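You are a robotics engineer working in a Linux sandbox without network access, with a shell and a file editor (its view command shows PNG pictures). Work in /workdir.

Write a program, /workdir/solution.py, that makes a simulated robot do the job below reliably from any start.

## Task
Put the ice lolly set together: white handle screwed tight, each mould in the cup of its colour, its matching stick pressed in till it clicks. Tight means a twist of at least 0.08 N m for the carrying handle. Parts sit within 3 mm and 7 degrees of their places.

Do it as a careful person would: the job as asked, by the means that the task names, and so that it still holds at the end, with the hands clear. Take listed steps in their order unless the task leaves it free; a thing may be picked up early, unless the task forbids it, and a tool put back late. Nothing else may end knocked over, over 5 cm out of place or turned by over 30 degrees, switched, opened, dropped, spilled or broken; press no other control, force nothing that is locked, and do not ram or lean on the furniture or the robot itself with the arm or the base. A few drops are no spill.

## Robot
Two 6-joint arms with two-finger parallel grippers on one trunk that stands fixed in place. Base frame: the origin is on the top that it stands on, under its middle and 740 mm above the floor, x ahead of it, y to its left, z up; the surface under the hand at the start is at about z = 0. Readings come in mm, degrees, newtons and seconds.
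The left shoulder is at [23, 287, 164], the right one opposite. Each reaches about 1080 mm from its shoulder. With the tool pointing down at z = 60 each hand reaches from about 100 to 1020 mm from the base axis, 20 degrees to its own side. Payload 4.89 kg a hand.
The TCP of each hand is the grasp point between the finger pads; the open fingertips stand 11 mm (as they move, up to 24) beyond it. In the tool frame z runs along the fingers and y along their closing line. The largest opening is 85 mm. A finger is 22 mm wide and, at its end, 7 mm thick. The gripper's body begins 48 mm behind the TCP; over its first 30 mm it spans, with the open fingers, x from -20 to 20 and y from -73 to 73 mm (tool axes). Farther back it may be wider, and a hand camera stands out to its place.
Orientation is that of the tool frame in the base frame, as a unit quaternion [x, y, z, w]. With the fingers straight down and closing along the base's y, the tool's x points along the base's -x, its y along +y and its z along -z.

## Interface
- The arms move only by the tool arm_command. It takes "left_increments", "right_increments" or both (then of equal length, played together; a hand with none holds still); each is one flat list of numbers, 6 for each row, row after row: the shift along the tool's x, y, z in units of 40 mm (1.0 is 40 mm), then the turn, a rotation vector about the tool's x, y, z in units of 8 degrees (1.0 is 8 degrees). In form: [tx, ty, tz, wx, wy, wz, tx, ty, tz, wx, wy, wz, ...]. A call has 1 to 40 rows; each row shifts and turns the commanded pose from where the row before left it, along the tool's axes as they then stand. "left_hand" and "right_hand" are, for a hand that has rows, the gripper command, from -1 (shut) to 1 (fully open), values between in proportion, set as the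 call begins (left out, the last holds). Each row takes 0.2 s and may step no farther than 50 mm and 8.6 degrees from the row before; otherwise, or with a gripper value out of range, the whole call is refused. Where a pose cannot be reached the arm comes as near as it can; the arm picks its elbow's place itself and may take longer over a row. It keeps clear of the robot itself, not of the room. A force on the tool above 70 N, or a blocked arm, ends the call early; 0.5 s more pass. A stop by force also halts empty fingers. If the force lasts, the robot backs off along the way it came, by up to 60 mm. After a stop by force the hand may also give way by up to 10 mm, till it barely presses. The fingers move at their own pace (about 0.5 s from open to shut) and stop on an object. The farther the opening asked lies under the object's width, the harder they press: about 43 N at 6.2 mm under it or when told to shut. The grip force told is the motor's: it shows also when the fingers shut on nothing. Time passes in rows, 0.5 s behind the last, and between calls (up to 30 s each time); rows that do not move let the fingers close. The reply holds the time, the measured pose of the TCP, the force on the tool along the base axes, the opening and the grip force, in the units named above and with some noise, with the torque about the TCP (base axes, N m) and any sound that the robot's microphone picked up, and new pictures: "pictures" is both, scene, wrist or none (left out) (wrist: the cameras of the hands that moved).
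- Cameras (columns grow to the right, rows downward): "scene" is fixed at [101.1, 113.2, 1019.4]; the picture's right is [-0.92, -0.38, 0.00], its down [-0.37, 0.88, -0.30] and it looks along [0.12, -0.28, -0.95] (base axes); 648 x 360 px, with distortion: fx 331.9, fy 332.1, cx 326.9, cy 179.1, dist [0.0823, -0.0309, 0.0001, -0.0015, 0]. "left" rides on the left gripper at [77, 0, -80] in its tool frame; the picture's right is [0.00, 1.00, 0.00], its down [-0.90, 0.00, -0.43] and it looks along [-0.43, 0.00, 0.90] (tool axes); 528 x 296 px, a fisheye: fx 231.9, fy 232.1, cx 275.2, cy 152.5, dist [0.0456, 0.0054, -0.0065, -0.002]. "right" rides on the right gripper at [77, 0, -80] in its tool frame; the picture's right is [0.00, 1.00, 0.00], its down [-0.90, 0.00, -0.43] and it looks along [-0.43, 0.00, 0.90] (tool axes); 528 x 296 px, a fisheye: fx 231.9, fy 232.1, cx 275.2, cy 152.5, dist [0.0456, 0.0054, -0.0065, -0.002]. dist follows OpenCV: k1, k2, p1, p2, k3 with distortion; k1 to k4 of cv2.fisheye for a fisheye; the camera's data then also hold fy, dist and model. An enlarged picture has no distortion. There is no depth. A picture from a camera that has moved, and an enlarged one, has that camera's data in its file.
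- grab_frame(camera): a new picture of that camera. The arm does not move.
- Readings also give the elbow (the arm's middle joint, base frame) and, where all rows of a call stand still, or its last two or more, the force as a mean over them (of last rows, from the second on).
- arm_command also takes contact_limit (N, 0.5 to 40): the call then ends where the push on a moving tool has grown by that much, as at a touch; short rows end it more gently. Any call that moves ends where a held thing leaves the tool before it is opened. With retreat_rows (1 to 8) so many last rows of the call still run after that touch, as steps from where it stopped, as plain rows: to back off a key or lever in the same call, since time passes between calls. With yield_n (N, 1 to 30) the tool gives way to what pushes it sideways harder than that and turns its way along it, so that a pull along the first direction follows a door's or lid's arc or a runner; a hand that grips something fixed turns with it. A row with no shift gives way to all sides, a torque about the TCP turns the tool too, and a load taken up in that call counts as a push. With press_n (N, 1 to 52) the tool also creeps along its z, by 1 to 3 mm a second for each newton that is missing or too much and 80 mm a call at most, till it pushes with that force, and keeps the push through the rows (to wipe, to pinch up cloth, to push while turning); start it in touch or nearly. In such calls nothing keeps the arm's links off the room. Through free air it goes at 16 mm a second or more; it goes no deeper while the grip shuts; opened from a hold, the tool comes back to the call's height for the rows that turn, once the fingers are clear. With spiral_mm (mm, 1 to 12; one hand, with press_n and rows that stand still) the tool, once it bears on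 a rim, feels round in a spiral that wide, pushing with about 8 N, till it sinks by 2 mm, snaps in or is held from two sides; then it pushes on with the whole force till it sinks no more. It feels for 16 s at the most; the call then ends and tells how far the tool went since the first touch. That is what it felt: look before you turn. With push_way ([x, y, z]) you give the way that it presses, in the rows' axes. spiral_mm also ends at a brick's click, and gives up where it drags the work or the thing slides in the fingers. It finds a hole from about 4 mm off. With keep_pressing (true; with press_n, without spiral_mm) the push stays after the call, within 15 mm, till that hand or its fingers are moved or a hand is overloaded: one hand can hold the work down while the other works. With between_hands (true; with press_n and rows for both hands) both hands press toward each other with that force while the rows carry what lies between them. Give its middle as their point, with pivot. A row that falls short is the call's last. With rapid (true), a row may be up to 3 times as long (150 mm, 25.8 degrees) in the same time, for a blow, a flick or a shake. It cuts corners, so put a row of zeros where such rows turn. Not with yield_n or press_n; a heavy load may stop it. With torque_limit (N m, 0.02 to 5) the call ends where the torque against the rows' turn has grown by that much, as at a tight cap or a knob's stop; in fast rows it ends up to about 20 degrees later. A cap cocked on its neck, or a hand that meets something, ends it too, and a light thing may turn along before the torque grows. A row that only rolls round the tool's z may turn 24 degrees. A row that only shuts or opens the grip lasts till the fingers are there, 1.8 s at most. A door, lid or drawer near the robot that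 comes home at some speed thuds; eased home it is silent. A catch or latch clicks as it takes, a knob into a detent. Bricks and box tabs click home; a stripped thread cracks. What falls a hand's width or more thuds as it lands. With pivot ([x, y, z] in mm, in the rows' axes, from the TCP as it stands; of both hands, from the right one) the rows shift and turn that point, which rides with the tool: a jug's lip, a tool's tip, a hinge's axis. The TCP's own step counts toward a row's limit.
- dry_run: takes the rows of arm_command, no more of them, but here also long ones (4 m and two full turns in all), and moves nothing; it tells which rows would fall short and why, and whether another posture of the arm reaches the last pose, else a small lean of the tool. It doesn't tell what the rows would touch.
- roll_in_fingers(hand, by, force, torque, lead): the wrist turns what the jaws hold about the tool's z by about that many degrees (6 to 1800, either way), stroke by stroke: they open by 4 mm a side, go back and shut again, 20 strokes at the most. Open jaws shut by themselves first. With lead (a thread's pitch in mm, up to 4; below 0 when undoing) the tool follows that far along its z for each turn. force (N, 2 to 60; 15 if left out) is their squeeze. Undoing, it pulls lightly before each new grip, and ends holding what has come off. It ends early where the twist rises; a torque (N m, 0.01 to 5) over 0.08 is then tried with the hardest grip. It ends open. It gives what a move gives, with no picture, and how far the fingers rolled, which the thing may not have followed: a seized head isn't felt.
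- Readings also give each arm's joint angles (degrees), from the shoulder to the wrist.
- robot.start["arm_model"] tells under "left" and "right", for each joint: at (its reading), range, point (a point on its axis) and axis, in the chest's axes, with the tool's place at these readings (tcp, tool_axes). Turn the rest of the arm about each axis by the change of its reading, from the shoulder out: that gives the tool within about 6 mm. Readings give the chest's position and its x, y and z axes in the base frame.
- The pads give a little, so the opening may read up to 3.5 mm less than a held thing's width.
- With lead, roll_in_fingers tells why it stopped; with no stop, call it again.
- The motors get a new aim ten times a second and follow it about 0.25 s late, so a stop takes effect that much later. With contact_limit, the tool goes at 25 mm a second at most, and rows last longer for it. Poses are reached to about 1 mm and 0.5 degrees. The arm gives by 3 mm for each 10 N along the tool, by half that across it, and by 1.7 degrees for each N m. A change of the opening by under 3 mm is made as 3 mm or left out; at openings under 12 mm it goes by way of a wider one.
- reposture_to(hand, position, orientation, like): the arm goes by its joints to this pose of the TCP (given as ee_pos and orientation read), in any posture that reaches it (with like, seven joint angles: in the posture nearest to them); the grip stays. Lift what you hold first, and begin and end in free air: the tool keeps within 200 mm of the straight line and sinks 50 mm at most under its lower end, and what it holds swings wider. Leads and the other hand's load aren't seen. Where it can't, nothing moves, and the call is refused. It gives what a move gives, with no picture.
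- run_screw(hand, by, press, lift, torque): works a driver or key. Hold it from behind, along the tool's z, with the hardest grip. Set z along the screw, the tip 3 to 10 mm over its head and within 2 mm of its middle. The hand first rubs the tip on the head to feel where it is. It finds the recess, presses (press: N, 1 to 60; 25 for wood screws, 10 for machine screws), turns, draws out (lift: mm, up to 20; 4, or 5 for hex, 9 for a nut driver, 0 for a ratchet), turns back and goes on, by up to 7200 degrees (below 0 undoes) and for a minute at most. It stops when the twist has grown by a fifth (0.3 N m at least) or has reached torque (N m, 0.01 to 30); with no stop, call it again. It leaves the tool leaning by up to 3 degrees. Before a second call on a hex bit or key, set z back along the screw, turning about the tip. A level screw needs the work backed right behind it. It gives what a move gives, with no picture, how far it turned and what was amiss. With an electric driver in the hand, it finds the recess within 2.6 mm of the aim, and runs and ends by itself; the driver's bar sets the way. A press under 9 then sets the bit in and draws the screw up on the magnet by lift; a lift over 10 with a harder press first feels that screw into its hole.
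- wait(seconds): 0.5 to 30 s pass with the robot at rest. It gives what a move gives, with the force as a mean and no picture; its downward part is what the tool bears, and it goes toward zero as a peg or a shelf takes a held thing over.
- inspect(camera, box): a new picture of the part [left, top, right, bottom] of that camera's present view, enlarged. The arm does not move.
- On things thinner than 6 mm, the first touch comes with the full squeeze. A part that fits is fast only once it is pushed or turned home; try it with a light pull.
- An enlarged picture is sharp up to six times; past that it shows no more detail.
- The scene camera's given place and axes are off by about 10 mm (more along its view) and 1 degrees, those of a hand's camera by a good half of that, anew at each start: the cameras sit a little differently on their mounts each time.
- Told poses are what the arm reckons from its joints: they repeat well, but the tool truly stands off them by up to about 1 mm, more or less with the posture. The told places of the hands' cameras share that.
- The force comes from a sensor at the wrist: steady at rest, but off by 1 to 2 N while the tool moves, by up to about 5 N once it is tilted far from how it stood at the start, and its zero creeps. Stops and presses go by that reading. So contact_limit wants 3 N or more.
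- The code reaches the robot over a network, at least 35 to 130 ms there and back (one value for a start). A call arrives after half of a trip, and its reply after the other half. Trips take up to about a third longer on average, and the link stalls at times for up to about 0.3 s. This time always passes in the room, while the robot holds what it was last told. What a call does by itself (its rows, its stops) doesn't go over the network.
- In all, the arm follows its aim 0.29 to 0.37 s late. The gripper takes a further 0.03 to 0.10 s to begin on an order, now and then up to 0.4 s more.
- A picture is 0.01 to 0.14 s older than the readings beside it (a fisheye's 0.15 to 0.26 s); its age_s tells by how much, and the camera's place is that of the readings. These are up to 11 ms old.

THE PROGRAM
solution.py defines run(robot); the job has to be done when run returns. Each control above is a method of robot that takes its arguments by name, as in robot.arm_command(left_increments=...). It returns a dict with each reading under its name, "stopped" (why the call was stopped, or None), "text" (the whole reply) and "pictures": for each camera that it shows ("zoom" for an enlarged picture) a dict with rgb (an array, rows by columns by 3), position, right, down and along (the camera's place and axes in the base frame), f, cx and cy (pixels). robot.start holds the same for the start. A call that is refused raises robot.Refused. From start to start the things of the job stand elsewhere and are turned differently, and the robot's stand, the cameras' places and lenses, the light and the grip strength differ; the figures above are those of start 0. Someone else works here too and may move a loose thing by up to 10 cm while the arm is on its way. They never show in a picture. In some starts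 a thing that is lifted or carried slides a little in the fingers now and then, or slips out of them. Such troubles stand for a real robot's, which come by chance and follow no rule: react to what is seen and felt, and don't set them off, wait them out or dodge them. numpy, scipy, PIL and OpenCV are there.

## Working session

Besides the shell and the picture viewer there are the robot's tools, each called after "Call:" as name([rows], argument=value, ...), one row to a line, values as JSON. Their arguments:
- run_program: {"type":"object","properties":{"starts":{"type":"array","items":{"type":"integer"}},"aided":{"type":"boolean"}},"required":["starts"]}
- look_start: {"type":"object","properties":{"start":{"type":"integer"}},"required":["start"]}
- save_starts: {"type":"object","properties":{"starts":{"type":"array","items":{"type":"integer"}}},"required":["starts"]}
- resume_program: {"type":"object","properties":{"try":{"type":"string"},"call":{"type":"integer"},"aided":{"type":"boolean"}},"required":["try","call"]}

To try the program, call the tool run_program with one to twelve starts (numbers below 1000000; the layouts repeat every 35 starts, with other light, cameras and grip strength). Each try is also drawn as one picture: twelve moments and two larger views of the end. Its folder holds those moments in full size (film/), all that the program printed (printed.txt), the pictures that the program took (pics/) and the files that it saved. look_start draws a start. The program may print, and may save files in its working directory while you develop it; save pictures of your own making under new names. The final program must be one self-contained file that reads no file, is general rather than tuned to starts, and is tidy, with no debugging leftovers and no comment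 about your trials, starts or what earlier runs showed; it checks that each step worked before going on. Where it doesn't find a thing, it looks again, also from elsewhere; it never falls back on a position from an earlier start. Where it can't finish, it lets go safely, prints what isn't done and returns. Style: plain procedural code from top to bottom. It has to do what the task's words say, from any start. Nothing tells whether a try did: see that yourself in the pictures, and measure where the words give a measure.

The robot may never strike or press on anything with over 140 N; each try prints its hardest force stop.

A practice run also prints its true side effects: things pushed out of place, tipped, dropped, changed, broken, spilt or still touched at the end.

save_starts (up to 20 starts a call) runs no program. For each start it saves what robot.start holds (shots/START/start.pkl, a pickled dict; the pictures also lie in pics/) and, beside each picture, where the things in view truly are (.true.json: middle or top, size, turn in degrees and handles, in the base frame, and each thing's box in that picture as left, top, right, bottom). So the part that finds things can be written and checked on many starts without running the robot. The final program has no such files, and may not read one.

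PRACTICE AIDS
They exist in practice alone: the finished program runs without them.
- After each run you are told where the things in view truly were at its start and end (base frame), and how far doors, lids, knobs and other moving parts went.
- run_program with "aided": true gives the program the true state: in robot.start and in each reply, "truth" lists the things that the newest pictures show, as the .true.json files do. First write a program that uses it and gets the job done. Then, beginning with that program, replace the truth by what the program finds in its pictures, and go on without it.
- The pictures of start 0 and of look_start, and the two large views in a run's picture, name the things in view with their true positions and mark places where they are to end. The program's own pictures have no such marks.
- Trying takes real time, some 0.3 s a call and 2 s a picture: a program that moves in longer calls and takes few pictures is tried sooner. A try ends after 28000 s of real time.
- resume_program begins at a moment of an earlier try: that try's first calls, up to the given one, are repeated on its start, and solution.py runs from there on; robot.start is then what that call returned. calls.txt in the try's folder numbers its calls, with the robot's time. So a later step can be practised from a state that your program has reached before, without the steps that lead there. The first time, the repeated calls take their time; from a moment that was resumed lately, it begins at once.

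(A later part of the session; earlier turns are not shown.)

```bash
cd /workdir; cat src/d_handle.py
```

```text
# ---------------------------------------------------------------- holding parts

# How far a held part may be off, along and about the tool's axes: as it was gripped, and once it has slid.
AS_GRIPPED = (2, 1.5, 3, 0.5, 1.5, 0.5)
SLID = (4, 2, 4, 0.7, 5, 0.5)


def raise_hand(robot, hand, height):
    """Takes the tool straight up, as near to that height as it gets."""
    pose = tool_pose(hand)
    goals = np.array([shift(z=rise) @ pose for rise in np.arange(0, max(height - pose[2, 3], 0) + 10, 10)])
    q, good = solve(hand, goals, joints(hand))
    gaps = np.where(good, clearance(hand, q, now[hand + "_width"]), -1000)
    blocked = np.flatnonzero(gaps < min(gaps[0] - 2, 1))
    last = blocked[0] - 1 if len(blocked) else len(goals) - 1
    if last > 0:
        slide(robot, hand, goals[last], step=30)


def back_off(robot, hand, distance):
    slide(robot, hand, tool_pose(hand) @ shift(z=-distance))


def held_pose(hand):
    return tool_pose(hand) @ held[hand][1]


def has_hold(hand):
    return now[hand + "_width"] > 2.5 and now[hand + "_grip_force"] > 8


def check_hold(hand):
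    if not has_hold(hand):
        raise Failed(f"the {held.pop(hand)[0]} has left the {hand} hand")


def grip(robot, hand, name, pose):
    """Shuts the fingers on a part, which they centre and square.  Tells whether they have it."""
    in_hand = inv(tool_pose(hand)) @ pose
    width = set_opening(robot, hand, 0)
    axis = unit(in_hand[:3, 2] * [1, 0, 1])
    spot = np.dot([0, 0, 10] - in_hand[:3, 3], axis)
    least, most = {"mould": (28, 38), "stick": (10, 21) if spot > 0 else (2.5, 12),
                   "handle": (26, 32) if spot > 25 else (12, 17)}[kind(name)]
    if not (has_hold(hand) and least < width < most):
        return False
    edgewise = kind(name) == "stick" and width > (15 if spot > 0 else 7)
    held[hand] = (name, frame(in_hand[:3, 3] * [1, 0, 1], axis, [0, 1, 0] if edgewise else np.cross([0, 1, 0], axis)))
    return True


def let_go(robot, hand, opening):
    set_opening(robot, hand, opening)
    things[held[hand][0]] = held_pose(hand)
    del held[hand]


def find_in_hand(views, hand):
    """Measures how a part sits in the fingers: much as before, unless it has plainly slid.  Tells whether it is seen."""
    name, in_hand = held[hand]
    tool = tool_pose(hand)
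    pose = fit(views, name, tool @ in_hand, AS_GRIPPED, tool, reaches=(4, 3, 2, 2, 1.5, 1, 1))
    to_beat = support(views, name, pose) + 0.12
    if to_beat < 0.85:
        offsets = np.mgrid[-15:16:3, 0:1, -12:31:3].reshape(3, -1).T @ tool[:3, :3].T
        swung = [tool @ shift(z=10) @ turn(y=swing) @ shift(z=-10) @ in_hand for swing in range(-42, 43, 7)]
        rough = sorted((match(views, name, start, offsets) for start in swung), key=lambda option: -option[0])[:3]
        for start in [pose] + [start for _, start in rough]:
            slid = fit(views, name, start, SLID, tool)
            if support(views, name, slid) > to_beat:
                pose, to_beat = slid, support(views, name, slid)
    seen = support(views, name, pose) > 0.3
    if seen:
        held[hand] = (name, inv(tool) @ pose)
    return seen


def pick_up(robot, name):
    """Takes hold of a loose part, after a close look at it.  Gives the hand."""
    for _ in range(3):
        hand, grasp, opening = choose_grasp(robot, name)
        set_opening(robot, hand, opening)
        planned = things[name]
        travel(robot, hand, planned @ grasp @ shift(z=-100), rest=0)
        slide(robot, hand, planned @ grasp @ shift(z=-LOOK_GAP), rest=2)
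        views = [close_view(robot, hand, extent(name, planned), 8)]
        pose = fit(views, name, planned, (9, 9, 0.3, 0.5, 0.5, 9))
        if support(views, name, pose) < 0.35:
            raise Failed(f"the {name} is not where it was")
        things[name] = pose
        if alike(planned, pose, 5, 8):
            break
        back_off(robot, hand, 60)
    goal = things[name] @ grasp
    slide(robot, hand, goal @ shift(z=-LOOK_GAP), rest=0)
    slide(robot, hand, goal, step=5, contact_limit=4)
    if not alike(tool_pose(hand), goal, 4, 3):
        back_off(robot, hand, LOOK_GAP)
        raise Failed(f"something is in the way of the {name}")
    if not grip(robot, hand, name, things[name]):
        set_opening(robot, hand, max(opening, now[hand + "_width"] + 10))
        back_off(robot, hand, LOOK_GAP)
        raise Failed(f"the {hand} hand missed the {name}")
    del things[name]
    return hand


def lift(robot, hand):
    """Lifts a part that has just been gripped till it hangs clear of the others."""
    name, in_hand = held[hand]
    if held_by_top(in_hand):
        way_out = held_pose(hand)[:3, 2] * (60 if kind(name) == "stick" else 25)
        slide(robot, hand, shift(*way_out) @ tool_pose(hand), rest=0)
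    raise_hand(robot, hand, tool_pose(hand)[2, 3] + 95 - lowest(name, held_pose(hand)))
    check_hold(hand)


def put_down(robot, hand):
    """Sets a held part down on a free spot of the table."""
    name, in_hand = held[hand]
    park(robot, OTHER[hand])
    attitude = turn(y=180)
    if held_by_top(in_hand):
        attitude = turn(y=120) if kind(name) == "stick" else inv(in_hand @ shift(*inv(in_hand)[:3, 3]))
    height = 25 - lowest(name, attitude @ in_hand)
    goals = np.array([shift(x, y, height) @ turn(z=heading) @ attitude for heading in range(0, 360, 60)
                      for x in range(160, 441, 40) for y in range(-400, 201, 40)])
    middles = (goals @ in_hand)[:, :3, 3] * [1, 1, 0] + 20 * UP
    room = np.min([distance_to(other, pose, middles) - 50 for other, pose in things.items()], axis=0)
    room = np.minimum(room, rate(hand, [shift(z=rise) @ goals for rise in (80, 0, -25)], 85) + 15)
    goal = goals[np.argmax(np.minimum(room, 50) - np.linalg.norm(middles - tool_pose(hand)[:3, 3], axis=1) / 30)]
    travel(robot, hand, shift(z=80) @ goal)
    slide(robot, hand, shift(z=15) @ goal, rest=0)
    slide(robot, hand, shift(z=-35) @ goal, step=4, contact_limit=3)
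    let_go(robot, hand, now[hand + "_width"] + 25)
    back_off(robot, hand, LOOK_GAP)
    raise_hand(robot, hand, 200)


def meet(robot, giver):
    """Holds a part out to the other hand, which comes up to it and looks.  Gives that hand's pose in the part's frame."""
    name, taker = held[giver][0], OTHER[giver]
    for _ in range(3):
        park(robot, taker)
        meeting = choose_meeting(giver)
        if meeting is None:
            break
        pose, grasp = meeting
        set_opening(robot, taker, TOP_GRASP[kind(name)][1] + 8)
        travel(robot, giver, pose @ inv(held[giver][1]))
        travel(robot, taker, pose @ grasp @ shift(z=-100), rest=0)
        slide(robot, taker, pose @ grasp @ shift(z=-LOOK_GAP), rest=2)
        seen = has_hold(giver) and find_in_hand([close_view(robot, taker, extent(name, pose), 12)], giver)
        if seen and alike(pose, held_pose(giver), 8, 8):
            return grasp
        back_off(robot, taker, 60)
        check_hold(giver)
    put_down(robot, giver)
    raise Failed(f"the {name} has to be taken anew")


def hand_over(robot, giver):
    """Passes a part to the other hand, which takes it by its top end.  Gives that hand."""
    name, taker = held[giver][0], OTHER[giver]
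    grasp = meet(robot, giver)
    goal, opening = held_pose(giver) @ grasp, now[taker + "_width"]
    slide(robot, taker, goal @ shift(z=-LOOK_GAP), rest=0)
    slide(robot, taker, goal, step=5, contact_limit=4)
    if not (alike(tool_pose(taker), goal, 5, 3) and grip(robot, taker, name, held_pose(giver))):
        set_opening(robot, taker, opening)
        back_off(robot, taker, 80)
        raise Failed(f"the {taker} hand did not get the {name}")
    set_opening(robot, giver, now[giver + "_width"] + 20)
    del held[giver]
    back_off(robot, giver, 70)
    check_hold(taker)
    return taker


# ---------------------------------------------------------------- setting parts in

def look_at_stand(robot, hand, points):
    """Takes a close view of the stand and of the points, and fits the stand's place anew."""
    views = [close_view(robot, hand, np.vstack([extent("stand", things["stand"]), points]))]
    stand = fit(views, "stand", things["stand"], ON_TABLE)
    if support(views, "stand", stand) < 0.5:
        turned = [fit(views, "stand", stand @ turn(z=yaw), ON_TABLE) for yaw in range(15, 360, 15)]
        stand = max([stand] + turned, key=lambda pose: support(views, "stand", pose) + 0.06 * (pose is stand))
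    if support(views, "stand", stand) < 0.3:
        raise Failed("the stand is not where it was")
    move_stand(stand)
    return views


def aim(robot, hand):
    """Brings a held part over its place, by what the camera sees of both.  Gives the tool's pose with the part seated."""
    name = held[hand][0]
    park(robot, OTHER[hand])
    check_hold(hand)
    seen = find_in_hand([close_view(robot, hand, extent(name, held_pose(hand)), 12)], hand)
    roll = choose_roll(hand) if seen else None
    if roll is None:
        put_down(robot, hand)
        raise Failed(f"the {name} has to be taken anew")
    seat, hover = place(name) @ turn(z=roll), shift(z=ENTRY[kind(name)] + HOVER)
    travel(robot, hand, shift(z=max(75, 150 - seat[2, 3])) @ seat @ inv(held[hand][1]))
    for _ in range(4):
        slide(robot, hand, hover @ seat @ inv(held[hand][1]), rest=2)
        check_hold(hand)
        stand = things["stand"]
        views = look_at_stand(robot, hand, extent(name, held_pose(hand)))
        if not alike(stand, things["stand"], 20, 20):
            raise Failed("the stand has moved")
        find_in_hand(views, hand)
        seat = place(name) @ turn(z=roll)
        if kind(name) == "stick":
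            mould = name.replace("stick", "mould")
            found = fit(views, mould, place(mould), (1, 1, 0.1, 1, 1, 0.1), reaches=(3, 2, 1.5, 1, 1))
            seat[:2, 3] = (found @ shift(z=41))[:2, 3]
        if alike(hover @ seat, held_pose(hand), 4, 4):
            break
    return seat @ inv(held[hand][1])


def height_over_seat(hand):
    return held_pose(hand)[2, 3] - SEAT_HEIGHT[kind(held[hand][0])]


def press(robot, hand, force, **options):
    """Pushes straight down."""
    follow(robot, hand, [], press_n=force, push_way=list(-tool_pose(hand)[2, :3]), **options)


def set_in(robot, hand):
    """Lowers a held part into its place, till it bears there."""
    name = held[hand][0]
    clicked.discard(name)
    for _ in range(3):
        goal = aim(robot, hand)
        slide(robot, hand, shift(z=tool_pose(hand)[2, 3] - goal[2, 3]) @ goal, rest=0)
        slide(robot, hand, shift(z=ENTRY[kind(name)] + 6) @ goal)
        touched = slide(robot, hand, shift(z=-8) @ goal, step=3, contact_limit=5)
        check_hold(hand)
        if touched and name not in clicked and height_over_seat(hand) > (9 if kind(name) == "handle" else 4):
            press(robot, hand, 10, rest=3, spiral_mm=4)
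            check_hold(hand)
        if name in clicked or (touched and height_over_seat(hand) < 9):
            return
        slide(robot, hand, shift(z=ENTRY[kind(name)] + HOVER - height_over_seat(hand)) @ tool_pose(hand))
    raise Failed(f"the {name} does not go in")


def press_home(robot, hand):
    """Presses a stick in, harder each time, till it clicks."""
    name = held[hand][0]
    for force in (12, 22, 35):
        if name not in clicked:
            press(robot, hand, force, rest=8)
    return name in clicked


def twist(robot, hand, degrees, step, **options):
    """Rolls the tool about its own z.  Gives why it stopped, or None."""
    count = max(1, int(np.ceil(abs(degrees) / step)))
    rows = [0, 0, 0, 0, 0, float(degrees) / count / 8] * count + [0] * 12
    now.update(robot.arm_command(**{hand + "_increments": rows}, **options))
    return now["stopped"]


def screw_tight(robot, hand):
    """Screws the handle onto the stud, stroke by stroke.  The push keeps the stand from turning along."""
    start = tool_pose(hand)
    axis = frame((held_pose(hand) @ shift(z=-60))[:3, 3], -UP, start[:3, 0])
    first_turn = [axis @ turn(z=degrees) @ inv(axis) @ start for degrees in np.arange(6, min(120, 170 - wrist_roll(hand)), 6)]
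    at_end = follow(robot, hand, first_turn, press_n=8, torque_limit=0.15)
    over_knob = np.array([*axis[:2, 3], SEAT_HEIGHT["handle"] + top_grasp("handle", 0)[2, 3] + 3])
    for _ in range(9):
        set_opening(robot, hand, TOP_GRASP["handle"][1])
        slide(robot, hand, frame(over_knob, -UP, tool_pose(hand)[:3, 0]))
        twist(robot, hand, -170 - wrist_roll(hand), 24)
        now.update(robot.wait(seconds=0.5))
        resting = now[hand + "_ft_torque"][2]
        if not 26 < set_opening(robot, hand, 0) < 32:
            return False
        for _ in range(6 if at_end else 0):
            twist(robot, hand, 7, 2, press_n=12)
            if now[hand + "_ft_torque"][2] - resting > 0.2:
                return True
        at_end = twist(robot, hand, 165 - wrist_roll(hand), 20, press_n=8, torque_limit=0.15)
    return False


def assemble(robot, name):
    """Takes a part from where it is to its place, makes it fast, and looks whether it sits there."""
    for hand in list(held):
        if held[hand][0] != name:
            put_down(robot, hand)
    if not held and name not in things:
        raise Failed(f"the {name} is not to be seen")
    seated = not held and near_place(name)
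    hand = next(iter(held)) if held else pick_up(robot, name)
    if not seated:
        lift(robot, hand)
        if not held_by_top(held[hand][1]):
            hand = hand_over(robot, hand)
        set_in(robot, hand)
    fast = True
    if kind(name) == "handle":
        fast = screw_tight(robot, hand)
    elif kind(name) == "stick":
        fast = press_home(robot, hand) or seated
    let_go(robot, hand, TOP_GRASP[kind(name)][1])
    back_off(robot, hand, 45)
    if not fast:
        raise Failed(f"the {name} is not fast yet")
    done.add(name)
    things[name] = place(name)
    raise_hand(robot, hand, 190)
    if not in_place(look_at_stand(robot, hand, extent(name, place(name))), name):
        raise Failed(f"the {name} does not seem to sit in its place")


# ---------------------------------------------------------------- the job

def next_part():
    """The part to go on with: of the first kind that is not finished, the one in a hand or the least troublesome."""
    todo = [name for name in PARTS if name not in done and setbacks[name] < PATIENCE
            and (kind(name) != "stick" or name.replace("stick", "mould") in done)]
    todo = [name for name in todo if kind(name) == kind(todo[0])]
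    return min(todo, key=lambda name: (name not in in_hands(), setbacks[name]), default=None)


def recover(robot):
    """After a step that failed: takes note of what the hands still hold, and raises them."""
    now.update(robot.wait(seconds=1))
    for hand in sorted(HANDS, key=lambda hand: hand in held):
        if hand in held and not has_hold(hand):
            del held[hand]
        raise_hand(robot, hand, 200)


def run(robot):
    now.update(robot.start)
    load_arms(robot.start)
    load_cameras(robot.start)
    things.update(room=np.eye(4), walls=shift(760, -535), leaflet=shift(455) @ turn(y=36))
    for hand in HANDS:
        slide(robot, hand, shift(z=max(0, 350 - tool_pose(hand)[2, 3])) @ tool_pose(hand), step=45)
    while setbacks["survey"] < PATIENCE:
        name = "survey"
        try:
            survey(robot)
            if not next_part():
                break
            while name := next_part():
                assemble(robot, name)
        except (Failed, robot.Refused) as trouble:
            print(f"{name}: {trouble}")
            setbacks[name] += 1
            recover(robot)
    for hand in HANDS:
        try:
            if hand in held:
                put_down(robot, hand)
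            park(robot, hand)
        except (Failed, robot.Refused) as trouble:
            print(trouble)
    missing = [name for name in PARTS if name not in done]
    print("Not done: " + ", ".join(missing) if missing else "The set is put together.")
```

```bash
cd /workdir; cat src/c_grasp.py src/c_survey.py
```

```text
# ---------------------------------------------------------------- choosing grasps and places

# For a part held by its top end: where the fingertips come on its axis, and the opening to take and leave it with.
TOP_GRASP = {"mould": (19, 48), "stick": (19, 30), "handle": (31, 44)}
# For a part picked up from the side: places on its axis, the best first, with the opening to take it with.
SIDE_GRASPS = {"mould": [(-14, 50), (-26, 46), (22, 52)], "stick": [(-28, 24), (-20, 24), (-36, 24), (30, 34)],
               "handle": [(-5, 32), (-22, 32), (12, 32), (45, 46)]}
LOOK_GAP = 40   # how far short of a grasp the hand stops to look
ENTRY = {"handle": 12, "mould": 18, "stick": 51}   # how far above its seat a part begins to go in
HOVER = 22      # how far above that it is aimed
ROLLS = np.arange(0, 360, 15)


def top_grasp(name, roll, lean=0):
    """The tool's pose in the part's frame when it holds the part by the top end."""
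    return shift(z=TOP_GRASP[kind(name)][0] + 11.5) @ turn(z=roll) @ turn(y=180 + lean) @ shift(z=-12)


def held_by_top(in_hand):
    return in_hand[2, 2] < -0.9 and in_hand[2, 3] > 20


def rate(hand, ways, width, load=None, ignore=()):
    """The least clearance on each of several short ways of the tool (steps, ways, 4, 4), with the other arm parked;
    very low where a step is out of reach."""
    parked = solve(OTHER[hand], [PARK[OTHER[hand]]])[0][0]
    q, gap = None, np.inf
    for goals in ways:
        q, good = solve(hand, goals, q)
        gap = np.minimum(gap, np.where(good, clearance(hand, q, width, load, ignore, parked), -1000.0))
    return gap


def approach(goals, backs):
    """The ways that lead along the tool's axis to the goals."""
    return [goals @ shift(z=-back) for back in backs]


def rate_rolls(hand, name, in_hand):
    """For each turn of a held part about its axis: the tool's pose at the part's place, and the clearance there."""
    goals = np.array([place(name) @ turn(z=roll) @ inv(in_hand) for roll in ROLLS])
    ways = [shift(z=rise) @ goals for rise in (0, 25, 50, ENTRY[kind(name)] + HOVER)]
    return goals, rate(hand, ways, TOP_GRASP[kind(name)][1], ignore=[name])


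def choose_roll(hand):
    """How to turn a held part about its axis to set it in.  Sticks go parallel, as the leaflet shows, where they can."""
    name, in_hand = held[hand]
    goals, gap = rate_rolls(hand, name, in_hand)
    if gap.max() < 1.5:
        return None
    outward = goals[:, :2, 0] @ (place(name) - things["stand"])[:2, 3] / CUP_CIRCLE
    score = np.minimum(gap, 10) + 3 * outward + 12 * (ROLLS % 180 == 0) * (kind(name) == "stick")
    score += np.minimum(rate(hand, [shift(z=100) @ goals], 85), 60) / 20
    if kind(name) == "handle":
        score -= np.maximum(arms[hand]["roll sense"] * solve(hand, goals)[0][:, 5] - 40, 0) / 10
    return ROLLS[np.where(gap < 1.5, -np.inf, score).argmax()]


def near_place(name):
    """Whether a loose part stands in its place already, though perhaps not pressed home."""
    off = things[name][:3, 3] - place(name)[:3, 3]
    return np.hypot(*off[:2]) < 5 and off[2] < 9 and things[name][2, 2] > 0.98


def list_grasps(name):
    """Ways to pick up a part: the tool's pose in the part's frame, the opening, and how awkward it is."""
    pose = things[name]
    axis = pose[:3, 2]
    grasps = []
    if axis[2] > 0.4:
        rolls = range(0, 360, 90 if kind(name) == "stick" else 20)
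        leans = (0,) if kind(name) == "handle" else (0, -10, 10, -20, 20)
        grasps += [(top_grasp(name, roll, lean), TOP_GRASP[kind(name)][1], abs(lean) / 2) for roll in rolls for lean in leans]
    if near_place(name):
        return grasps
    for lean in (0, 14, 28, 40, 52):
        for heading in np.degrees(np.arctan2(axis[1], axis[0])) + np.arange(0, 360, 360 if lean == 0 else 45 if lean < 20 else 24):
            way = (turn(z=heading) @ turn(y=lean))[:3, :3] @ -UP
            for rank, (spot, opening) in enumerate(SIDE_GRASPS[kind(name)]):
                grasp = inv(pose) @ frame(pose[:3, 3] + spot * axis, way, axis + 1e-3 * pose[:3, 0]) @ shift(z=-15)
                blocks_top = spot > 15 or angle(way, -axis) < 70
                cost = 10 + rank + lean / 7 + 14 * abs(way @ np.cross(axis, UP)) + 30 * blocks_top
                grasps += [(grasp @ turn(z=flip + skew), opening + abs(skew) / 4, cost + abs(skew) / 2)
                           for flip in (0, 180) for skew in (0, -20, 20)]
    return grasps


def rate_grasps(hand, name, listed):
    """Those of the listed grasps for which that hand has room, each with its merit, which is 18 at the most."""
    grasps, openings, costs = map(np.array, zip(*listed))
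    clear = rate(hand, [things[name] @ grasps], openings) > 0
    if not clear.any():
        return []
    grasps, openings, costs, goals = grasps[clear], openings[clear], costs[clear], things[name] @ grasps[clear]
    gaps = rate(hand, approach(goals, (100, LOOK_GAP, 20, 0)), openings, ignore=[name])
    room = np.minimum(rate(hand, approach(goals, [100]), openings), 40)
    lifted = rate(hand, [shift(z=rise) @ goals for rise in (0, 25, 50, 80)], 15, ignore=[name])
    merits = np.min([3 * gaps - 12, gaps, 0 * gaps + 14], axis=0) + room / 10 + np.clip(2 * lifted, -60, 0) - costs
    return list(zip(merits[gaps > 1], grasps[gaps > 1], openings[gaps > 1]))


def can_fetch(robot, hand, goal):
    """Whether the arm can get to a grasp, and lift the part from there."""
    park(robot, OTHER[hand])
    way = find_way(hand, goal @ shift(z=-100))
    onward = approach(goal, (100, 70, 40, 20, 0)) + [shift(z=rise) @ goal for rise in (20, 40, 70)]
    return bool(way) and in_reach(robot, hand, way[::len(way) // 25 + 1] + onward)


def choose_grasp(robot, name):
    """The hand, the tool's pose in the part's frame, and the opening with which to pick up a part."""
    listed, options, refused = sorted(list_grasps(name), key=lambda grasp: grasp[2]), [], 0
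    cramped = {hand: 10 - np.clip(rate_rolls(hand, name, inv(top_grasp(name, 0)))[1].max(), -20, 10) for hand in HANDS}
    while listed:
        batch, listed = listed[:100], listed[100:]
        for hand in HANDS:
            far_side = 2 * (SIDE[hand] * (things[name][1, 3] - 60) < 0)
            options += [(merit - far_side - cramped[hand if held_by_top(inv(grasp)) else OTHER[hand]], hand, grasp, opening)
                        for merit, grasp, opening in rate_grasps(hand, name, batch)]
        options.sort(key=lambda option: option[0])
        while options and refused < 30 and (not listed or options[-1][0] > 14 - listed[0][2]):
            _, hand, grasp, opening = options.pop()
            if can_fetch(robot, hand, things[name] @ grasp):
                return hand, grasp, opening
            refused += 1
    raise Failed(f"no way to take hold of the {name}")


def choose_meeting(giver):
    """Where to pass a part on: its pose, and the taker's tool pose in the part's frame; None if it can't be done."""
    name, in_hand = held[giver]
    taker, tool, opening = OTHER[giver], inv(in_hand), TOP_GRASP[kind(name)][1]
    square = frame([0, 0, 0], UP, -tool[:3, 2] + 1e-3 * tool[:3, 0])
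    slant = angle(tool[:3, 2], -UP) / 2
    spots = np.array([(x, y, z, heading, lean) for x in (260, 340, 420) for y in range(-320, 321, 80)
                      for z in (130, 190, 260) for heading in (-25, 0, 25) for lean in (-10, 5)])
    poses = np.array([shift(x, y, z) @ turn(z=90 * SIDE[taker] + heading) @ turn(y=slant + lean) @ turn(z=180) @ inv(square)
                      for x, y, z, heading, lean in spots])
    gaps = rate(giver, approach(poses @ tool, (0, 70)), 30, held[giver])
    spots, poses, gaps = spots[gaps > 15], poses[gaps > 15], gaps[gaps > 15]
    if len(spots) == 0:
        return None
    mine, radii, link = robot_spheres(giver, solve(giver, poses @ tool)[0], now[giver + "_width"] + 20)
    below = poses[:, :3, 3] * [1, 1, 0] + 30 * UP
    open_table = np.min([distance_to(other, pose, below) for other, pose in things.items()], axis=0)
    options = []
    for roll in (90, -90):
        grasp = square @ top_grasp(name, roll)
        ways = approach(poses @ grasp, (100, 0))
        gap = np.minimum(gaps, rate(taker, ways, opening))
        for goals in ways:
            theirs, their_radii, their_link = robot_spheres(taker, solve(taker, goals)[0], opening)
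            gap = np.min([gap, gap_between(mine, radii, theirs, their_radii) + 14,
                          gap_between(mine[:, link < 6], radii[link < 6], theirs, their_radii) - 10,
                          gap_between(mine, radii, theirs[:, their_link < 6], their_radii[their_link < 6]) - 10], axis=0)
        scores = np.minimum(gap, 35) + np.minimum(open_table, 70) / 3 - spots[:, 2] / 10 - np.abs(spots[:, 3]) / 25
        options += [(score, pose, grasp) for score, pose, room in zip(scores, poses, gap) if room > 15]
    return max(options, key=lambda option: option[0])[1:] if options else None


# ---------------------------------------------------------------- looking round

PARK = {"left": shift(380, 340, 340) @ turn(y=180), "right": shift(400, -320, 340) @ turn(y=180)}
# Camera place, the point it looks at, and the way the fingers point from it.
SURVEY = {"left": [((330, 270, 440), (290, 210, 0), 0), ((400, 90, 400), (330, 20, 0), -90),
                   ((130, 90, 400), (200, 60, 0), 75), ((210, -110, 320), (250, -100, 0), -20)],
          "right": [((350, -330, 440), (320, -300, 0), 0), ((420, -150, 400), (330, -160, 0), 90),
                    ((150, -150, 400), (220, -170, 0), -75), ((230, 10, 320), (260, -10, 0), 20)]}


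def park(robot, hand):
    if np.linalg.norm(tool_pose(hand)[:3, 3] - PARK[hand][:3, 3]) > 10:
        travel(robot, hand, PARK[hand])


def tour(robot, hand, viewpoints, subject=None):
    """Pictures from those of the viewpoints that the camera can get to: wide ones, or close ones of a thing."""
    views = []
    park(robot, OTHER[hand])
    for eye, target, heading in viewpoints:
        goal = frame(eye, np.subtract(target, eye), turn(z=heading)[:3, 1]) @ inv(cameras[hand]["on tool"])
        if rate(hand, [[goal]], now[hand + "_width"], held.get(hand))[0] > 10:
            travel(robot, hand, goal, rest=2)
            views.append(close_view(robot, hand, extent(subject, things[subject])) if subject else wide_view(robot, hand))
    return views


def extent(name, pose):
    return apply(pose, np.vstack([corners(piece) for piece in SHAPES[kind(name)]]))


def move_stand(pose):
    things["stand"] = pose
    things.update({name: place(name) for name in done})


def in_place(views, name):
    """Whether a part that has been set in is seen there."""
    return support(views, name, fit(views, name, place(name), (1,) * 6, reaches=(3, 2, 1))) > 0.25


def look_round(robot, spread=0):
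    """Wide views of the table by both cameras; with a spread (mm), from other places than usual."""
    views = []
    for hand in sorted(HANDS, key=lambda hand: -np.linalg.norm(tool_pose(hand)[:3, 3] - PARK[hand][:3, 3])):
        aside = DICE.normal(0, [spread, spread, 0], (len(SURVEY[hand]), 3))
        views += tour(robot, hand, [(eye + off, target + 1.5 * off, heading)
                                    for (eye, target, heading), off in zip(SURVEY[hand], aside)])
    if len(views) < 2:
        raise Failed("the cameras cannot get over the table")
    return views


def first_survey(robot):
    """Finds the furniture and the stand, and tunes both cameras on the stand.  Gives the wide views."""
    views = look_round(robot, 40 * (setbacks["survey"] > 0))
    for hand in {view["hand"] for view in views}:
        cameras[hand]["mount"] = np.eye(4)
        balance_colours(hand, [view for view in views if view["hand"] == hand])
    things["stand"] = scan_for_stand(views)
    calibrate(views)
    if support(views, "stand", things["stand"]) < 0.5:
        del things["stand"]
        raise Failed("the stand is not to be seen")
    find_furniture(views)
    middle = things["stand"][:3, 3]
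    near = [(middle + turn(z=heading)[:3, :3] @ [-60, 0, 250], middle, heading) for heading in (-60, 60)]
    calibrate(views + [view for hand in (views[-1]["hand"], views[0]["hand"]) for view in tour(robot, hand, near, "stand")])
    return views


def survey(robot):
    """Looks over the whole table, checks the parts that are in place, and finds the others."""
    if "stand" not in things:
        views = first_survey(robot)
    else:
        views = look_round(robot)
        poses = [fit(views, "stand", pose, ON_TABLE) for pose in (things["stand"], scan_for_stand(views))]
        move_stand(max(poses, key=lambda pose: support(views, "stand", pose)))
        find_furniture(views)
    for name in sorted(done, reverse=True):
        covered = kind(name) == "mould" and name.replace("mould", "stick") in done
        if not covered and not in_place(views, name):
            done.remove(name)
            setbacks[name] += 1
    last_seen = {name: things.pop(name, None) for name in PARTS if name not in done and name not in in_hands()}
    for spread in (0, 60, 90):
        missing = [name for name in last_seen if name not in things]
        if spread and any(setbacks[name] < PATIENCE for name in missing):
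            views = views[:8] + look_round(robot, spread)
        for name in missing:
            pose = search(views, name, last_seen[name])
            if pose is not None:
                things[name] = pose
```

```bash
cd /workdir; cat src/b_camera.py src/b_fit.py src/b_find.py
```

```text
# ---------------------------------------------------------------- pictures

# Hue, how far it may be off, least and greatest saturation, least brightness.
TINTS = {"yellow": (58, 17, 0.42, 2, 0.12), "green": (112, 24, 0.34, 2, 0.06), "orange": (20, 17, 0.55, 2, 0.1),
         "pink": (333, 32, 0.22, 2, 0.1), "blue": (215, 18, 0.42, 2, 0.08), "purple": (265, 28, 0.28, 2, 0.08),
         "white": (0, 999, -1, 0.13, 0.35), "wood": (34, 10, 0.22, 0.56, 0.2), "table": (162, 28, 0.11, 0.38, 0.08)}
TABLE_RGB = np.array([0.76, 1.0, 0.94])


def camera_pose(view):
    return view["told"] @ cameras[view["hand"]]["mount"]


def project(view, points):
    """The pixels that show points of the base frame."""
    local = apply(inv(camera_pose(view)), points)
    off_axis = np.maximum(np.hypot(local[..., 0], local[..., 1]), 1e-9)
    if view["dist"] is None:
        spread = off_axis / np.maximum(local[..., 2], 1.0)
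    else:
        theta = np.minimum(np.arctan2(off_axis, local[..., 2]), 1.4)
        spread = theta * np.polyval([*view["dist"][::-1], 1], theta ** 2)
    return local[..., :2] * (spread / off_axis)[..., None] * view["focal"] + view["centre"]


def make_view(hand, data):
    return {"hand": hand, "rgb": data["rgb"], "told": frame(data["position"], data["along"], data["right"]),
            "dist": data.get("dist"), "focal": np.array([data["f"], data.get("fy", data["f"])]),
            "centre": np.array([data["cx"], data["cy"]])}


def load_cameras(start):
    for hand in HANDS:
        view = make_view(hand, start["pictures"][hand])
        cameras[hand] = {"lens": view, "on tool": inv(tool_pose(hand)) @ view["told"], "mount": np.eye(4), "gains": np.ones(3)}


def wide_view(robot, hand):
    return make_view(hand, robot.grab_frame(camera=hand)["pictures"][hand])


def close_view(robot, hand, points, margin=0):
    """An enlarged picture that holds the points, with a margin in mm round them."""
    lens = cameras[hand]["lens"]
    points = np.vstack([points + margin * way for way in np.vstack([np.eye(3), -np.eye(3)])])
    pixels = project({**lens, "told": tool_pose(hand) @ cameras[hand]["on tool"]}, points)
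    size = np.array(lens["rgb"].shape[1::-1])
    middle = np.clip((pixels.min(axis=0) + pixels.max(axis=0)) / 2, 30, size - 30)
    half = np.ptp(pixels, axis=0).max() / 2 + 12
    box = [*np.maximum(middle - half, 0), *np.minimum(middle + half, size)]
    return make_view(hand, robot.inspect(camera=hand, box=[int(side) for side in box])["pictures"]["zoom"])


def balance_colours(hand, views):
    """Takes out a camera's colour cast, by the colour of the table."""
    rgb = np.vstack([cv2.blur(view["rgb"], (3, 3)) for view in views])
    hue, saturation, value = cv2.split(cv2.cvtColor(rgb.astype(np.float32) / 255, cv2.COLOR_RGB2HSV))
    table = np.median(rgb[(np.abs(hue - 160) < 40) & (np.abs(saturation - 0.3) < 0.2) & (value > 0.15)], axis=0)
    cameras[hand]["gains"] = TABLE_RGB * table[1] / table


def tint(view, colour):
    """How surely each pixel has a colour, from -1 to 1."""
    if "hsv" not in view:
        rgb = np.where(view["rgb"] > 250, 1, view["rgb"] * cameras[view["hand"]]["gains"] / 255).astype(np.float32)
        view["smooth"] = cv2.GaussianBlur(rgb, (0, 0), 1.0 if view["dist"] is None else 0.5)
        view["hsv"] = cv2.split(cv2.cvtColor(view["smooth"], cv2.COLOR_RGB2HSV))
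    if colour not in view:
        hue, saturation, value = view["hsv"]
        middle, half, palest, deepest, darkest = TINTS[colour]
        margins = [(half - np.abs((hue - middle + 180) % 360 - 180)) / 12, (saturation - palest) / 0.12,
                   (deepest - saturation) / 0.1, (value - darkest) / 0.08]
        view[colour] = np.clip(np.min(margins, axis=0), -1, 1)
    return view[colour]


def read_at(image, pixels):
    """The image's values at the pixels (rows, columns, 2); NaN outside of it."""
    return cv2.remap(image, pixels.astype(np.float32), None, cv2.INTER_LINEAR, borderValue=(np.nan,) * 4)


# ---------------------------------------------------------------- fitting outlines

ON_TABLE = (20, 20, 0.001, 0.001, 0.001, 20)
ANYWHERE = (20, 20, 20, 20, 20, 20)


def cup_place(colour):
    """Where that colour's cup stands on the stand; the white handle's place is the middle."""
    if colour not in COLOURS:
        return np.zeros(2)
    return CUP_CIRCLE * turn(z=60 * COLOURS.index(colour))[:2, 0]


def place(name):
    """The pose in which a part is to end."""
    return things["stand"] @ shift(*cup_place(name.split()[0]), SEAT_HEIGHT[kind(name)])


def pieces(name):
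    """What shows of a thing: (colour, slices) for each of its colours.  The stand shows with the parts that it has."""
    if name != "stand":
        return [("wood" if name == "holder" else name.split()[0], SHAPES[kind(name)])]
    slices = {colour: [(*CUP, 0, 0, *cup_place(colour))] for colour in COLOURS[1:]}
    slices["yellow"] = SHAPES["stand"][:1]
    for part in sorted(done):
        colour, rise = part.split()[0], SEAT_HEIGHT[kind(part)]
        slices[colour] = slices.get(colour, []) + [(z0 + rise, z1 + rise, *sizes, *cup_place(colour))
                                                   for z0, z1, *sizes, _, _ in SHAPES[kind(part)]]
    return list(slices.items())


def corners(piece):
    """Points round the two ends of a slice."""
    z0, z1, r0, r1, a, b, x, y = piece
    ring = np.vstack([RING * radius + np.sign(RING) * [a, b] + [x, y] for radius in (r0, r1)])
    return np.column_stack([ring, np.repeat([z0, z1], len(RING))])


def outline(slices, eye):
    """Points on the outline of a solid as it is seen from eye, and the directions that lead out of it there."""
    look = inv(frame(eye, -eye, [0.8, 0.6, 0.001]))
    points, normals, owners, cones = [], [], [], []
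    for number, piece in enumerate(slices):
        ring = corners(piece)
        local = apply(look, ring)
        hull = ring[cv2.convexHull((local[:, :2] / local[:, 2:]).astype(np.float32), returnPoints=False)[:, 0]]
        sides = np.roll(hull, -1, axis=0) - hull
        across = np.cross(sides, unit(hull - eye))
        lengths = np.linalg.norm(across, axis=1) + 1e-9
        ends = np.cumsum(lengths)
        marks = np.arange(1.0, ends[-1], 2.0)
        side = np.searchsorted(ends, marks)
        cones.append(across / lengths[:, None])
        points.append(hull[side] + sides[side] * (1 - (ends[side] - marks) / lengths[side])[:, None])
        normals.append(cones[-1][side])
        owners.append(np.full(len(marks), number))
    points, normals, owners = map(np.concatenate, (points, normals, owners))
    covered = [((points + 0.5 * normals - eye) @ cone.T).max(axis=1) < 0 for cone in cones]
    free = ~np.any(covered, axis=0)
    return points[free], normals[free]


def edges(view, name, pose, reach):
    """Looks across a thing's outline for the edges of its colour.  A row for each point of the outline: the point, the
    way out, how far out the edge is (NaN without one), the size of a pixel there, and whether it is in plain sight."""
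    eye = camera_pose(view)[:3, 3]
    found = []
    for colour, slices in pieces(name):
        points, normals = outline(slices, apply(inv(pose), eye[None])[0])
        points, normals = apply(pose, points), normals @ pose[:3, :3].T
        pixels = project(view, points)
        outward = project(view, points + normals) - pixels
        grain = 1 / np.maximum(np.linalg.norm(outward, axis=1, keepdims=True), 0.01)
        span = reach + 2.5 * grain
        steps = np.linspace(-1, 1, 21) * span
        middles, aside = (steps[:, 1:] + steps[:, :-1]) / 2, span / 20 + 1.2 * grain + 0.2

        def across(image, offsets):
            return read_at(image, pixels[:, None] + offsets[..., None] * outward[:, None])

        inside, outside = across(tint(view, colour), middles - aside), across(tint(view, colour), middles + aside)
        table_inside, table_outside = (across(tint(view, "table"), middles + way) > 0 for way in (-aside, aside))
        shiny_rim = table_outside & ~table_inside & (across(tint(view, colour), middles - aside - 3) > 0)
        glare = shiny_rim | ((across(view["hsv"][2], middles - aside) > 0.96) & (outside < 0))
        change = np.sum(np.diff(across(view["smooth"], steps), axis=1) ** 2, axis=2)
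        peak = (change >= np.roll(change, 1, axis=1)) & (change >= np.roll(change, -1, axis=1))
        contrast = np.abs(across(view["smooth"], middles - aside) - across(view["smooth"], middles + aside)).max(axis=2)
        own_colour_behind = (inside > 0) & (outside > 0) & (contrast > 0.07) & (grain < 0.6) & (reach <= 2)
        trust = np.where((inside - outside > 0.5) | glare, 1, 1e-3 * own_colour_behind)
        merit = np.where(peak, trust * change * (1 - (middles / span) ** 2) ** 3, 0)
        best = merit.argmax(axis=1)[:, None]
        around = np.nan_to_num(change) ** 2 * (np.abs(np.arange(20) - best) <= 2) + 1e-20
        offset = np.where(merit.max(axis=1) > 0, np.sum(around * middles, axis=1) / around.sum(axis=1), np.nan)
        plain = table_inside[:, 10] | (inside[:, 10] > 0)
        found.append(np.column_stack([points, normals, offset, grain, plain])[~np.isnan(inside[:, 10])])
    return np.vstack(found)


def equations(found, reach, centre):
    """Weighted linear equations for the small shift and turn (in the axes of centre) that lay an outline on its edges."""
    found = found[np.isfinite(found[:, 6])]
    points, normals = apply(inv(centre), found[:, :3]), found[:, 3:6] @ centre[:3, :3]
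    offset, grain = found[:, 6], found[:, 7]
    weight = (1 - np.minimum(np.abs(offset) / (reach + 1.5 * grain), 1) ** 2) / (1 + 3 * grain)
    return np.hstack([normals, np.radians(np.cross(points, normals))]) * weight[:, None], offset * weight


def fit(views, name, pose, freedom, axes=np.eye(4), reaches=(8, 8, 5, 5, 3, 3, 2, 1.5, 1, 1)):
    """Moves a pose till the thing's outline lies on its edges in all views.  freedom says how far (mm, degrees) it may
    be off along and about the axes."""
    stiffness = np.diag(1 / np.array(freedom, float))
    moved = np.zeros(6)
    for reach in reaches:
        centre = shift(*pose[:3, 3] - axes[:3, 3]) @ axes
        matrix, target = equations(np.vstack([edges(view, name, pose, reach) for view in views]), reach, centre)
        step = np.linalg.lstsq(np.vstack([matrix, stiffness]), np.r_[target, -stiffness @ moved], rcond=None)[0]
        pose = centre @ shift(*step[:3]) @ turn(*step[3:]) @ inv(centre) @ pose
        moved += step
    return pose


def support(views, name, pose):
    """The share of the outline that lies on edges of the right colour; where it seems hidden, it counts for less."""
    found = np.vstack([edges(view, name, pose, 1.0) for view in views])
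    hits = np.nan_to_num(1 - np.minimum(np.abs(found[:, 6]) / (1.5 + 1.2 * found[:, 7]), 1) ** 2)
    return hits.sum() / (np.where((hits > 0) | (found[:, 8] > 0), 1, 0.4).sum() + 10)


def calibrate(views):
    """Fits the stand's place and how both cameras truly sit on their hands, together."""
    stiffness = np.diag(1 / np.array([99, 99, 1e-3, 1e-3, 1e-3, 99] + [5, 5, 5, 0.7, 0.7, 0.7] * 2))
    moved = np.zeros(18)
    for reach in (12, 12, 9, 9, 6, 6, 4, 4, 3, 2, 2, 1.5, 1, 1, 1):
        matrices, targets = [stiffness], [-stiffness @ moved]
        for view in views:
            found = edges(view, "stand", things["stand"], reach)
            by_stand, target = equations(found, reach, things["stand"])
            by_camera = -equations(found, reach, camera_pose(view))[0]
            matrices.append(np.hstack([by_stand] + [by_camera * (hand == view["hand"]) for hand in HANDS]))
            targets.append(target)
        step = np.linalg.lstsq(np.vstack(matrices), np.concatenate(targets), rcond=None)[0]
        moved += step
        stand, *mounts = [shift(*part[:3]) @ turn(*part[3:]) for part in step.reshape(3, 6)]
        things["stand"] = things["stand"] @ stand
        for hand, mount in zip(HANDS, mounts):
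            cameras[hand]["mount"] = cameras[hand]["mount"] @ mount


# ---------------------------------------------------------------- finding things

# How a part comes to rest: its axis's tilt and the height of its middle.
RESTS = {"mould": [(0, 41), (88, 16.5), (180, 41)], "stick": [(108.5, 23.5), (0, 57)], "handle": [(91, 16), (0, 60)]}


def evidence(views, colour, points):
    """From -1 to 1: how well the views agree that the points (rows, columns, 3) lie in a thing of that colour."""
    total, count = 0, 1
    for view in views:
        if ("votes", colour) not in view:
            view["votes", colour] = np.select([tint(view, colour) > 0, tint(view, "table") > 0], [1, -1], -0.25).astype(np.float32)
        value = np.nan_to_num(read_at(view["votes", colour], project(view, points)))
        total, count = total + value, count + np.abs(value)
    return total / count


def scan(views, pattern, yaws):
    """The pose on the table at which a pattern of (colour, x, y, z, weight) matches best, and how well."""
    step = 3
    x, y = np.meshgrid(np.arange(-30, 690, step), np.arange(-780, 480, step), indexing="ij")
    maps = {(colour, z): cv2.blur(evidence(views, colour, np.dstack([x, y, 0 * x + z])), (3, 3))
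            for colour, z in {(row[0], row[3]) for row in pattern}}
    best, pose = -np.inf, None
    for yaw in yaws:
        total = 0
        for colour, dx, dy, z, weight in pattern:
            dx, dy = turn(z=yaw)[:2, :2] @ [dx, dy] / step
            total = total + weight * cv2.warpAffine(maps[colour, z], np.array([[1, 0, -dy], [0, 1, -dx]]), x.shape[::-1])
        if total.max() > best:
            best, pose = total.max(), shift(x.flat[total.argmax()], y.flat[total.argmax()]) @ turn(z=yaw)
    return pose, best / sum(row[4] > 0 for row in pattern)


def scan_for_stand(views):
    pattern = [(colour, *(cup_place(colour) + 17 * way), 22, 1) for colour in COLOURS[1:] for way in RING[::8]]
    return scan(views, pattern, range(0, 360, 8))[0]


def find_furniture(views):
    """Finds what the arms have to keep clear of: the stick holder, the leaflet and the wall by the table's edge."""
    border = np.sign(RING[::4]) * np.minimum(np.abs(RING[::4]) * 1.5, 1)
    pattern = [("wood", *(way * [66 - 8 * sign, 104 - 8 * sign]), 60, sign) for way in border for sign in (1, -1)]
    holder, match = scan(views, pattern, range(0, 180, 6))
    if match > 0.4:
        things["holder"] = fit(views, "holder", holder, ON_TABLE)
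    pattern = [("table", -5 * sign, y, 0, sign) for y in range(-200, 201, 25) for sign in (1, -1)]
    pattern += [("table", 0.73 * z, side * (210 + 6 * sign), z, sign) for z in (10, 30, 50) for side in (1, -1) for sign in (1, -1)]
    leaflet, match = scan(views, pattern, range(-6, 7))
    if match > 0.3:
        things["leaflet"] = leaflet @ turn(y=36)
    pattern = [("table", x, y, 0, np.sign(y)) for x in range(-150, 151, 30) for y in (30, 6, -6, -30)]
    edge, match = scan(views, pattern, [0])
    if match > 0.3 and edge[1, 3] < -500:
        things["walls"] = shift(things["walls"][0, 3], edge[1, 3] - 7)


def blobs(views, colour):
    """The middles of the part-sized patches of a colour that no known thing accounts for, the plainest first."""
    grid = np.stack(np.meshgrid(np.arange(-91, 660, 7), np.arange(-640, 470, 7), np.arange(8, 170, 9)), axis=-1)
    volume = np.maximum(evidence(views, colour, grid.reshape(len(grid), -1, 3)), 0).reshape(grid.shape[:3])
    volume *= distance_to("stand", things["stand"], grid) > 4
    volume = ndimage.gaussian_filter(volume ** 2, 1) - ndimage.gaussian_filter(volume ** 2, 4)
    peaks = (volume == ndimage.maximum_filter(volume, 5)) & (volume > 0.03)
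    seeds = grid[peaks][np.argsort(-volume[peaks])]
    for name, pose in things.items():
        if name.startswith(colour):
            seeds = seeds[distance_to(name, pose, seeds) > 3]
    return seeds[apply(inv(things["leaflet"]), seeds)[:, 0] < -8][:8]


def lowest(name, pose):
    return apply(pose, np.vstack([corners(piece) for piece in SHAPES[kind(name)]]))[:, 2].min()


def match(views, name, pose, offsets):
    """Shifts a pose by the offset that brings its outline nearest to borders of its colour; gives a score too."""
    colour, total, count = name.split()[0], 0, 30
    for view in views:
        if ("border", colour) not in view:
            mask = (tint(view, colour) > 0).astype(np.uint8)
            view["border", colour] = sum(cv2.distanceTransform(side, cv2.DIST_L2, 3) for side in (mask, 1 - mask)) - 1
        eye, middle = camera_pose(view)[:3, 3], pose[None, :3, 3]
        points = apply(pose, outline(SHAPES[kind(name)], apply(inv(pose), eye[None])[0])[0][::3])
        pixels = project(view, points) + (project(view, middle + offsets) - project(view, middle))[:, None]
        gaps = read_at(view["border", colour], pixels) * np.linalg.norm(middle - eye) / view["focal"][0]
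        total, count = total + np.nansum(1 - np.minimum(gaps / 6, 1), axis=1), count + np.isfinite(gaps).sum(axis=1)
    return np.max(total / count), shift(*offsets[np.argmax(total / count)]) @ pose


def guesses(views, name, seed, attitudes):
    """The likeliest poses of a part round a seed point, for attitudes (tilt, height of the middle or None for any)."""
    cube = np.mgrid[-8:9:4, -8:9:4, -8:9:4].reshape(3, -1).T
    options = []
    for tilt, height in attitudes:
        for yaw in np.linspace(0, 360, 1 + int(23 * np.sin(np.radians(tilt))), endpoint=False):
            pose = shift(*seed[:2], height or seed[2]) @ turn(z=yaw) @ turn(y=tilt)
            along = np.arange(0, SHAPES[kind(name)][-1][1], 12) * np.array([[1], [-1]])
            offsets = (along.reshape(-1, 1, 1) * pose[:3, 2] + cube).reshape(-1, 3) * [1, 1, height is None]
            options.append(match(views, name, pose, 4 * np.unique(np.round(offsets / 4), axis=0)))
    return sorted(options, key=lambda option: -option[0])[:3]


def settle(views, name, pose):
    """Fits a part's pose; one that is nearly as it would rest is set so exactly."""
    pose = fit(views, name, pose, ANYWHERE)
    for tilt, height in RESTS[kind(name)]:
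        if abs(angle(pose[:3, 2], UP) - tilt) < 8 and abs(pose[2, 3] - height) < 5:
            axis = (turn(z=np.degrees(np.arctan2(pose[1, 2], pose[0, 2]))) @ turn(y=tilt))[:3, 2]
            pose = fit(views, name, frame([*pose[:2, 3], height], axis, pose[:3, 0]), ON_TABLE, reaches=(3, 2, 1))
    return pose, support(views, name, pose) * (lowest(name, pose) > -6)


def search(views, name, last_seen):
    """A part's pose, or None: where it was last seen, else resting anywhere on the table, else in any attitude."""
    found, best = (None, 0) if last_seen is None else settle(views, name, last_seen)
    if best > 0.65:
        return found
    seeds = blobs(views, name.split()[0])
    for attitudes in (RESTS[kind(name)], [(tilt, None) for tilt in range(0, 181, 20)]):
        for seed in seeds:
            for score, rough in guesses(views, name, seed, attitudes):
                pose, share = settle(views, name, rough) if score > 0.3 else (None, 0)
                if share > best:
                    found, best = pose, share
            if best > 0.75:
                break
        if best > 0.6:
            break
    return found if best > 0.42 else None
```

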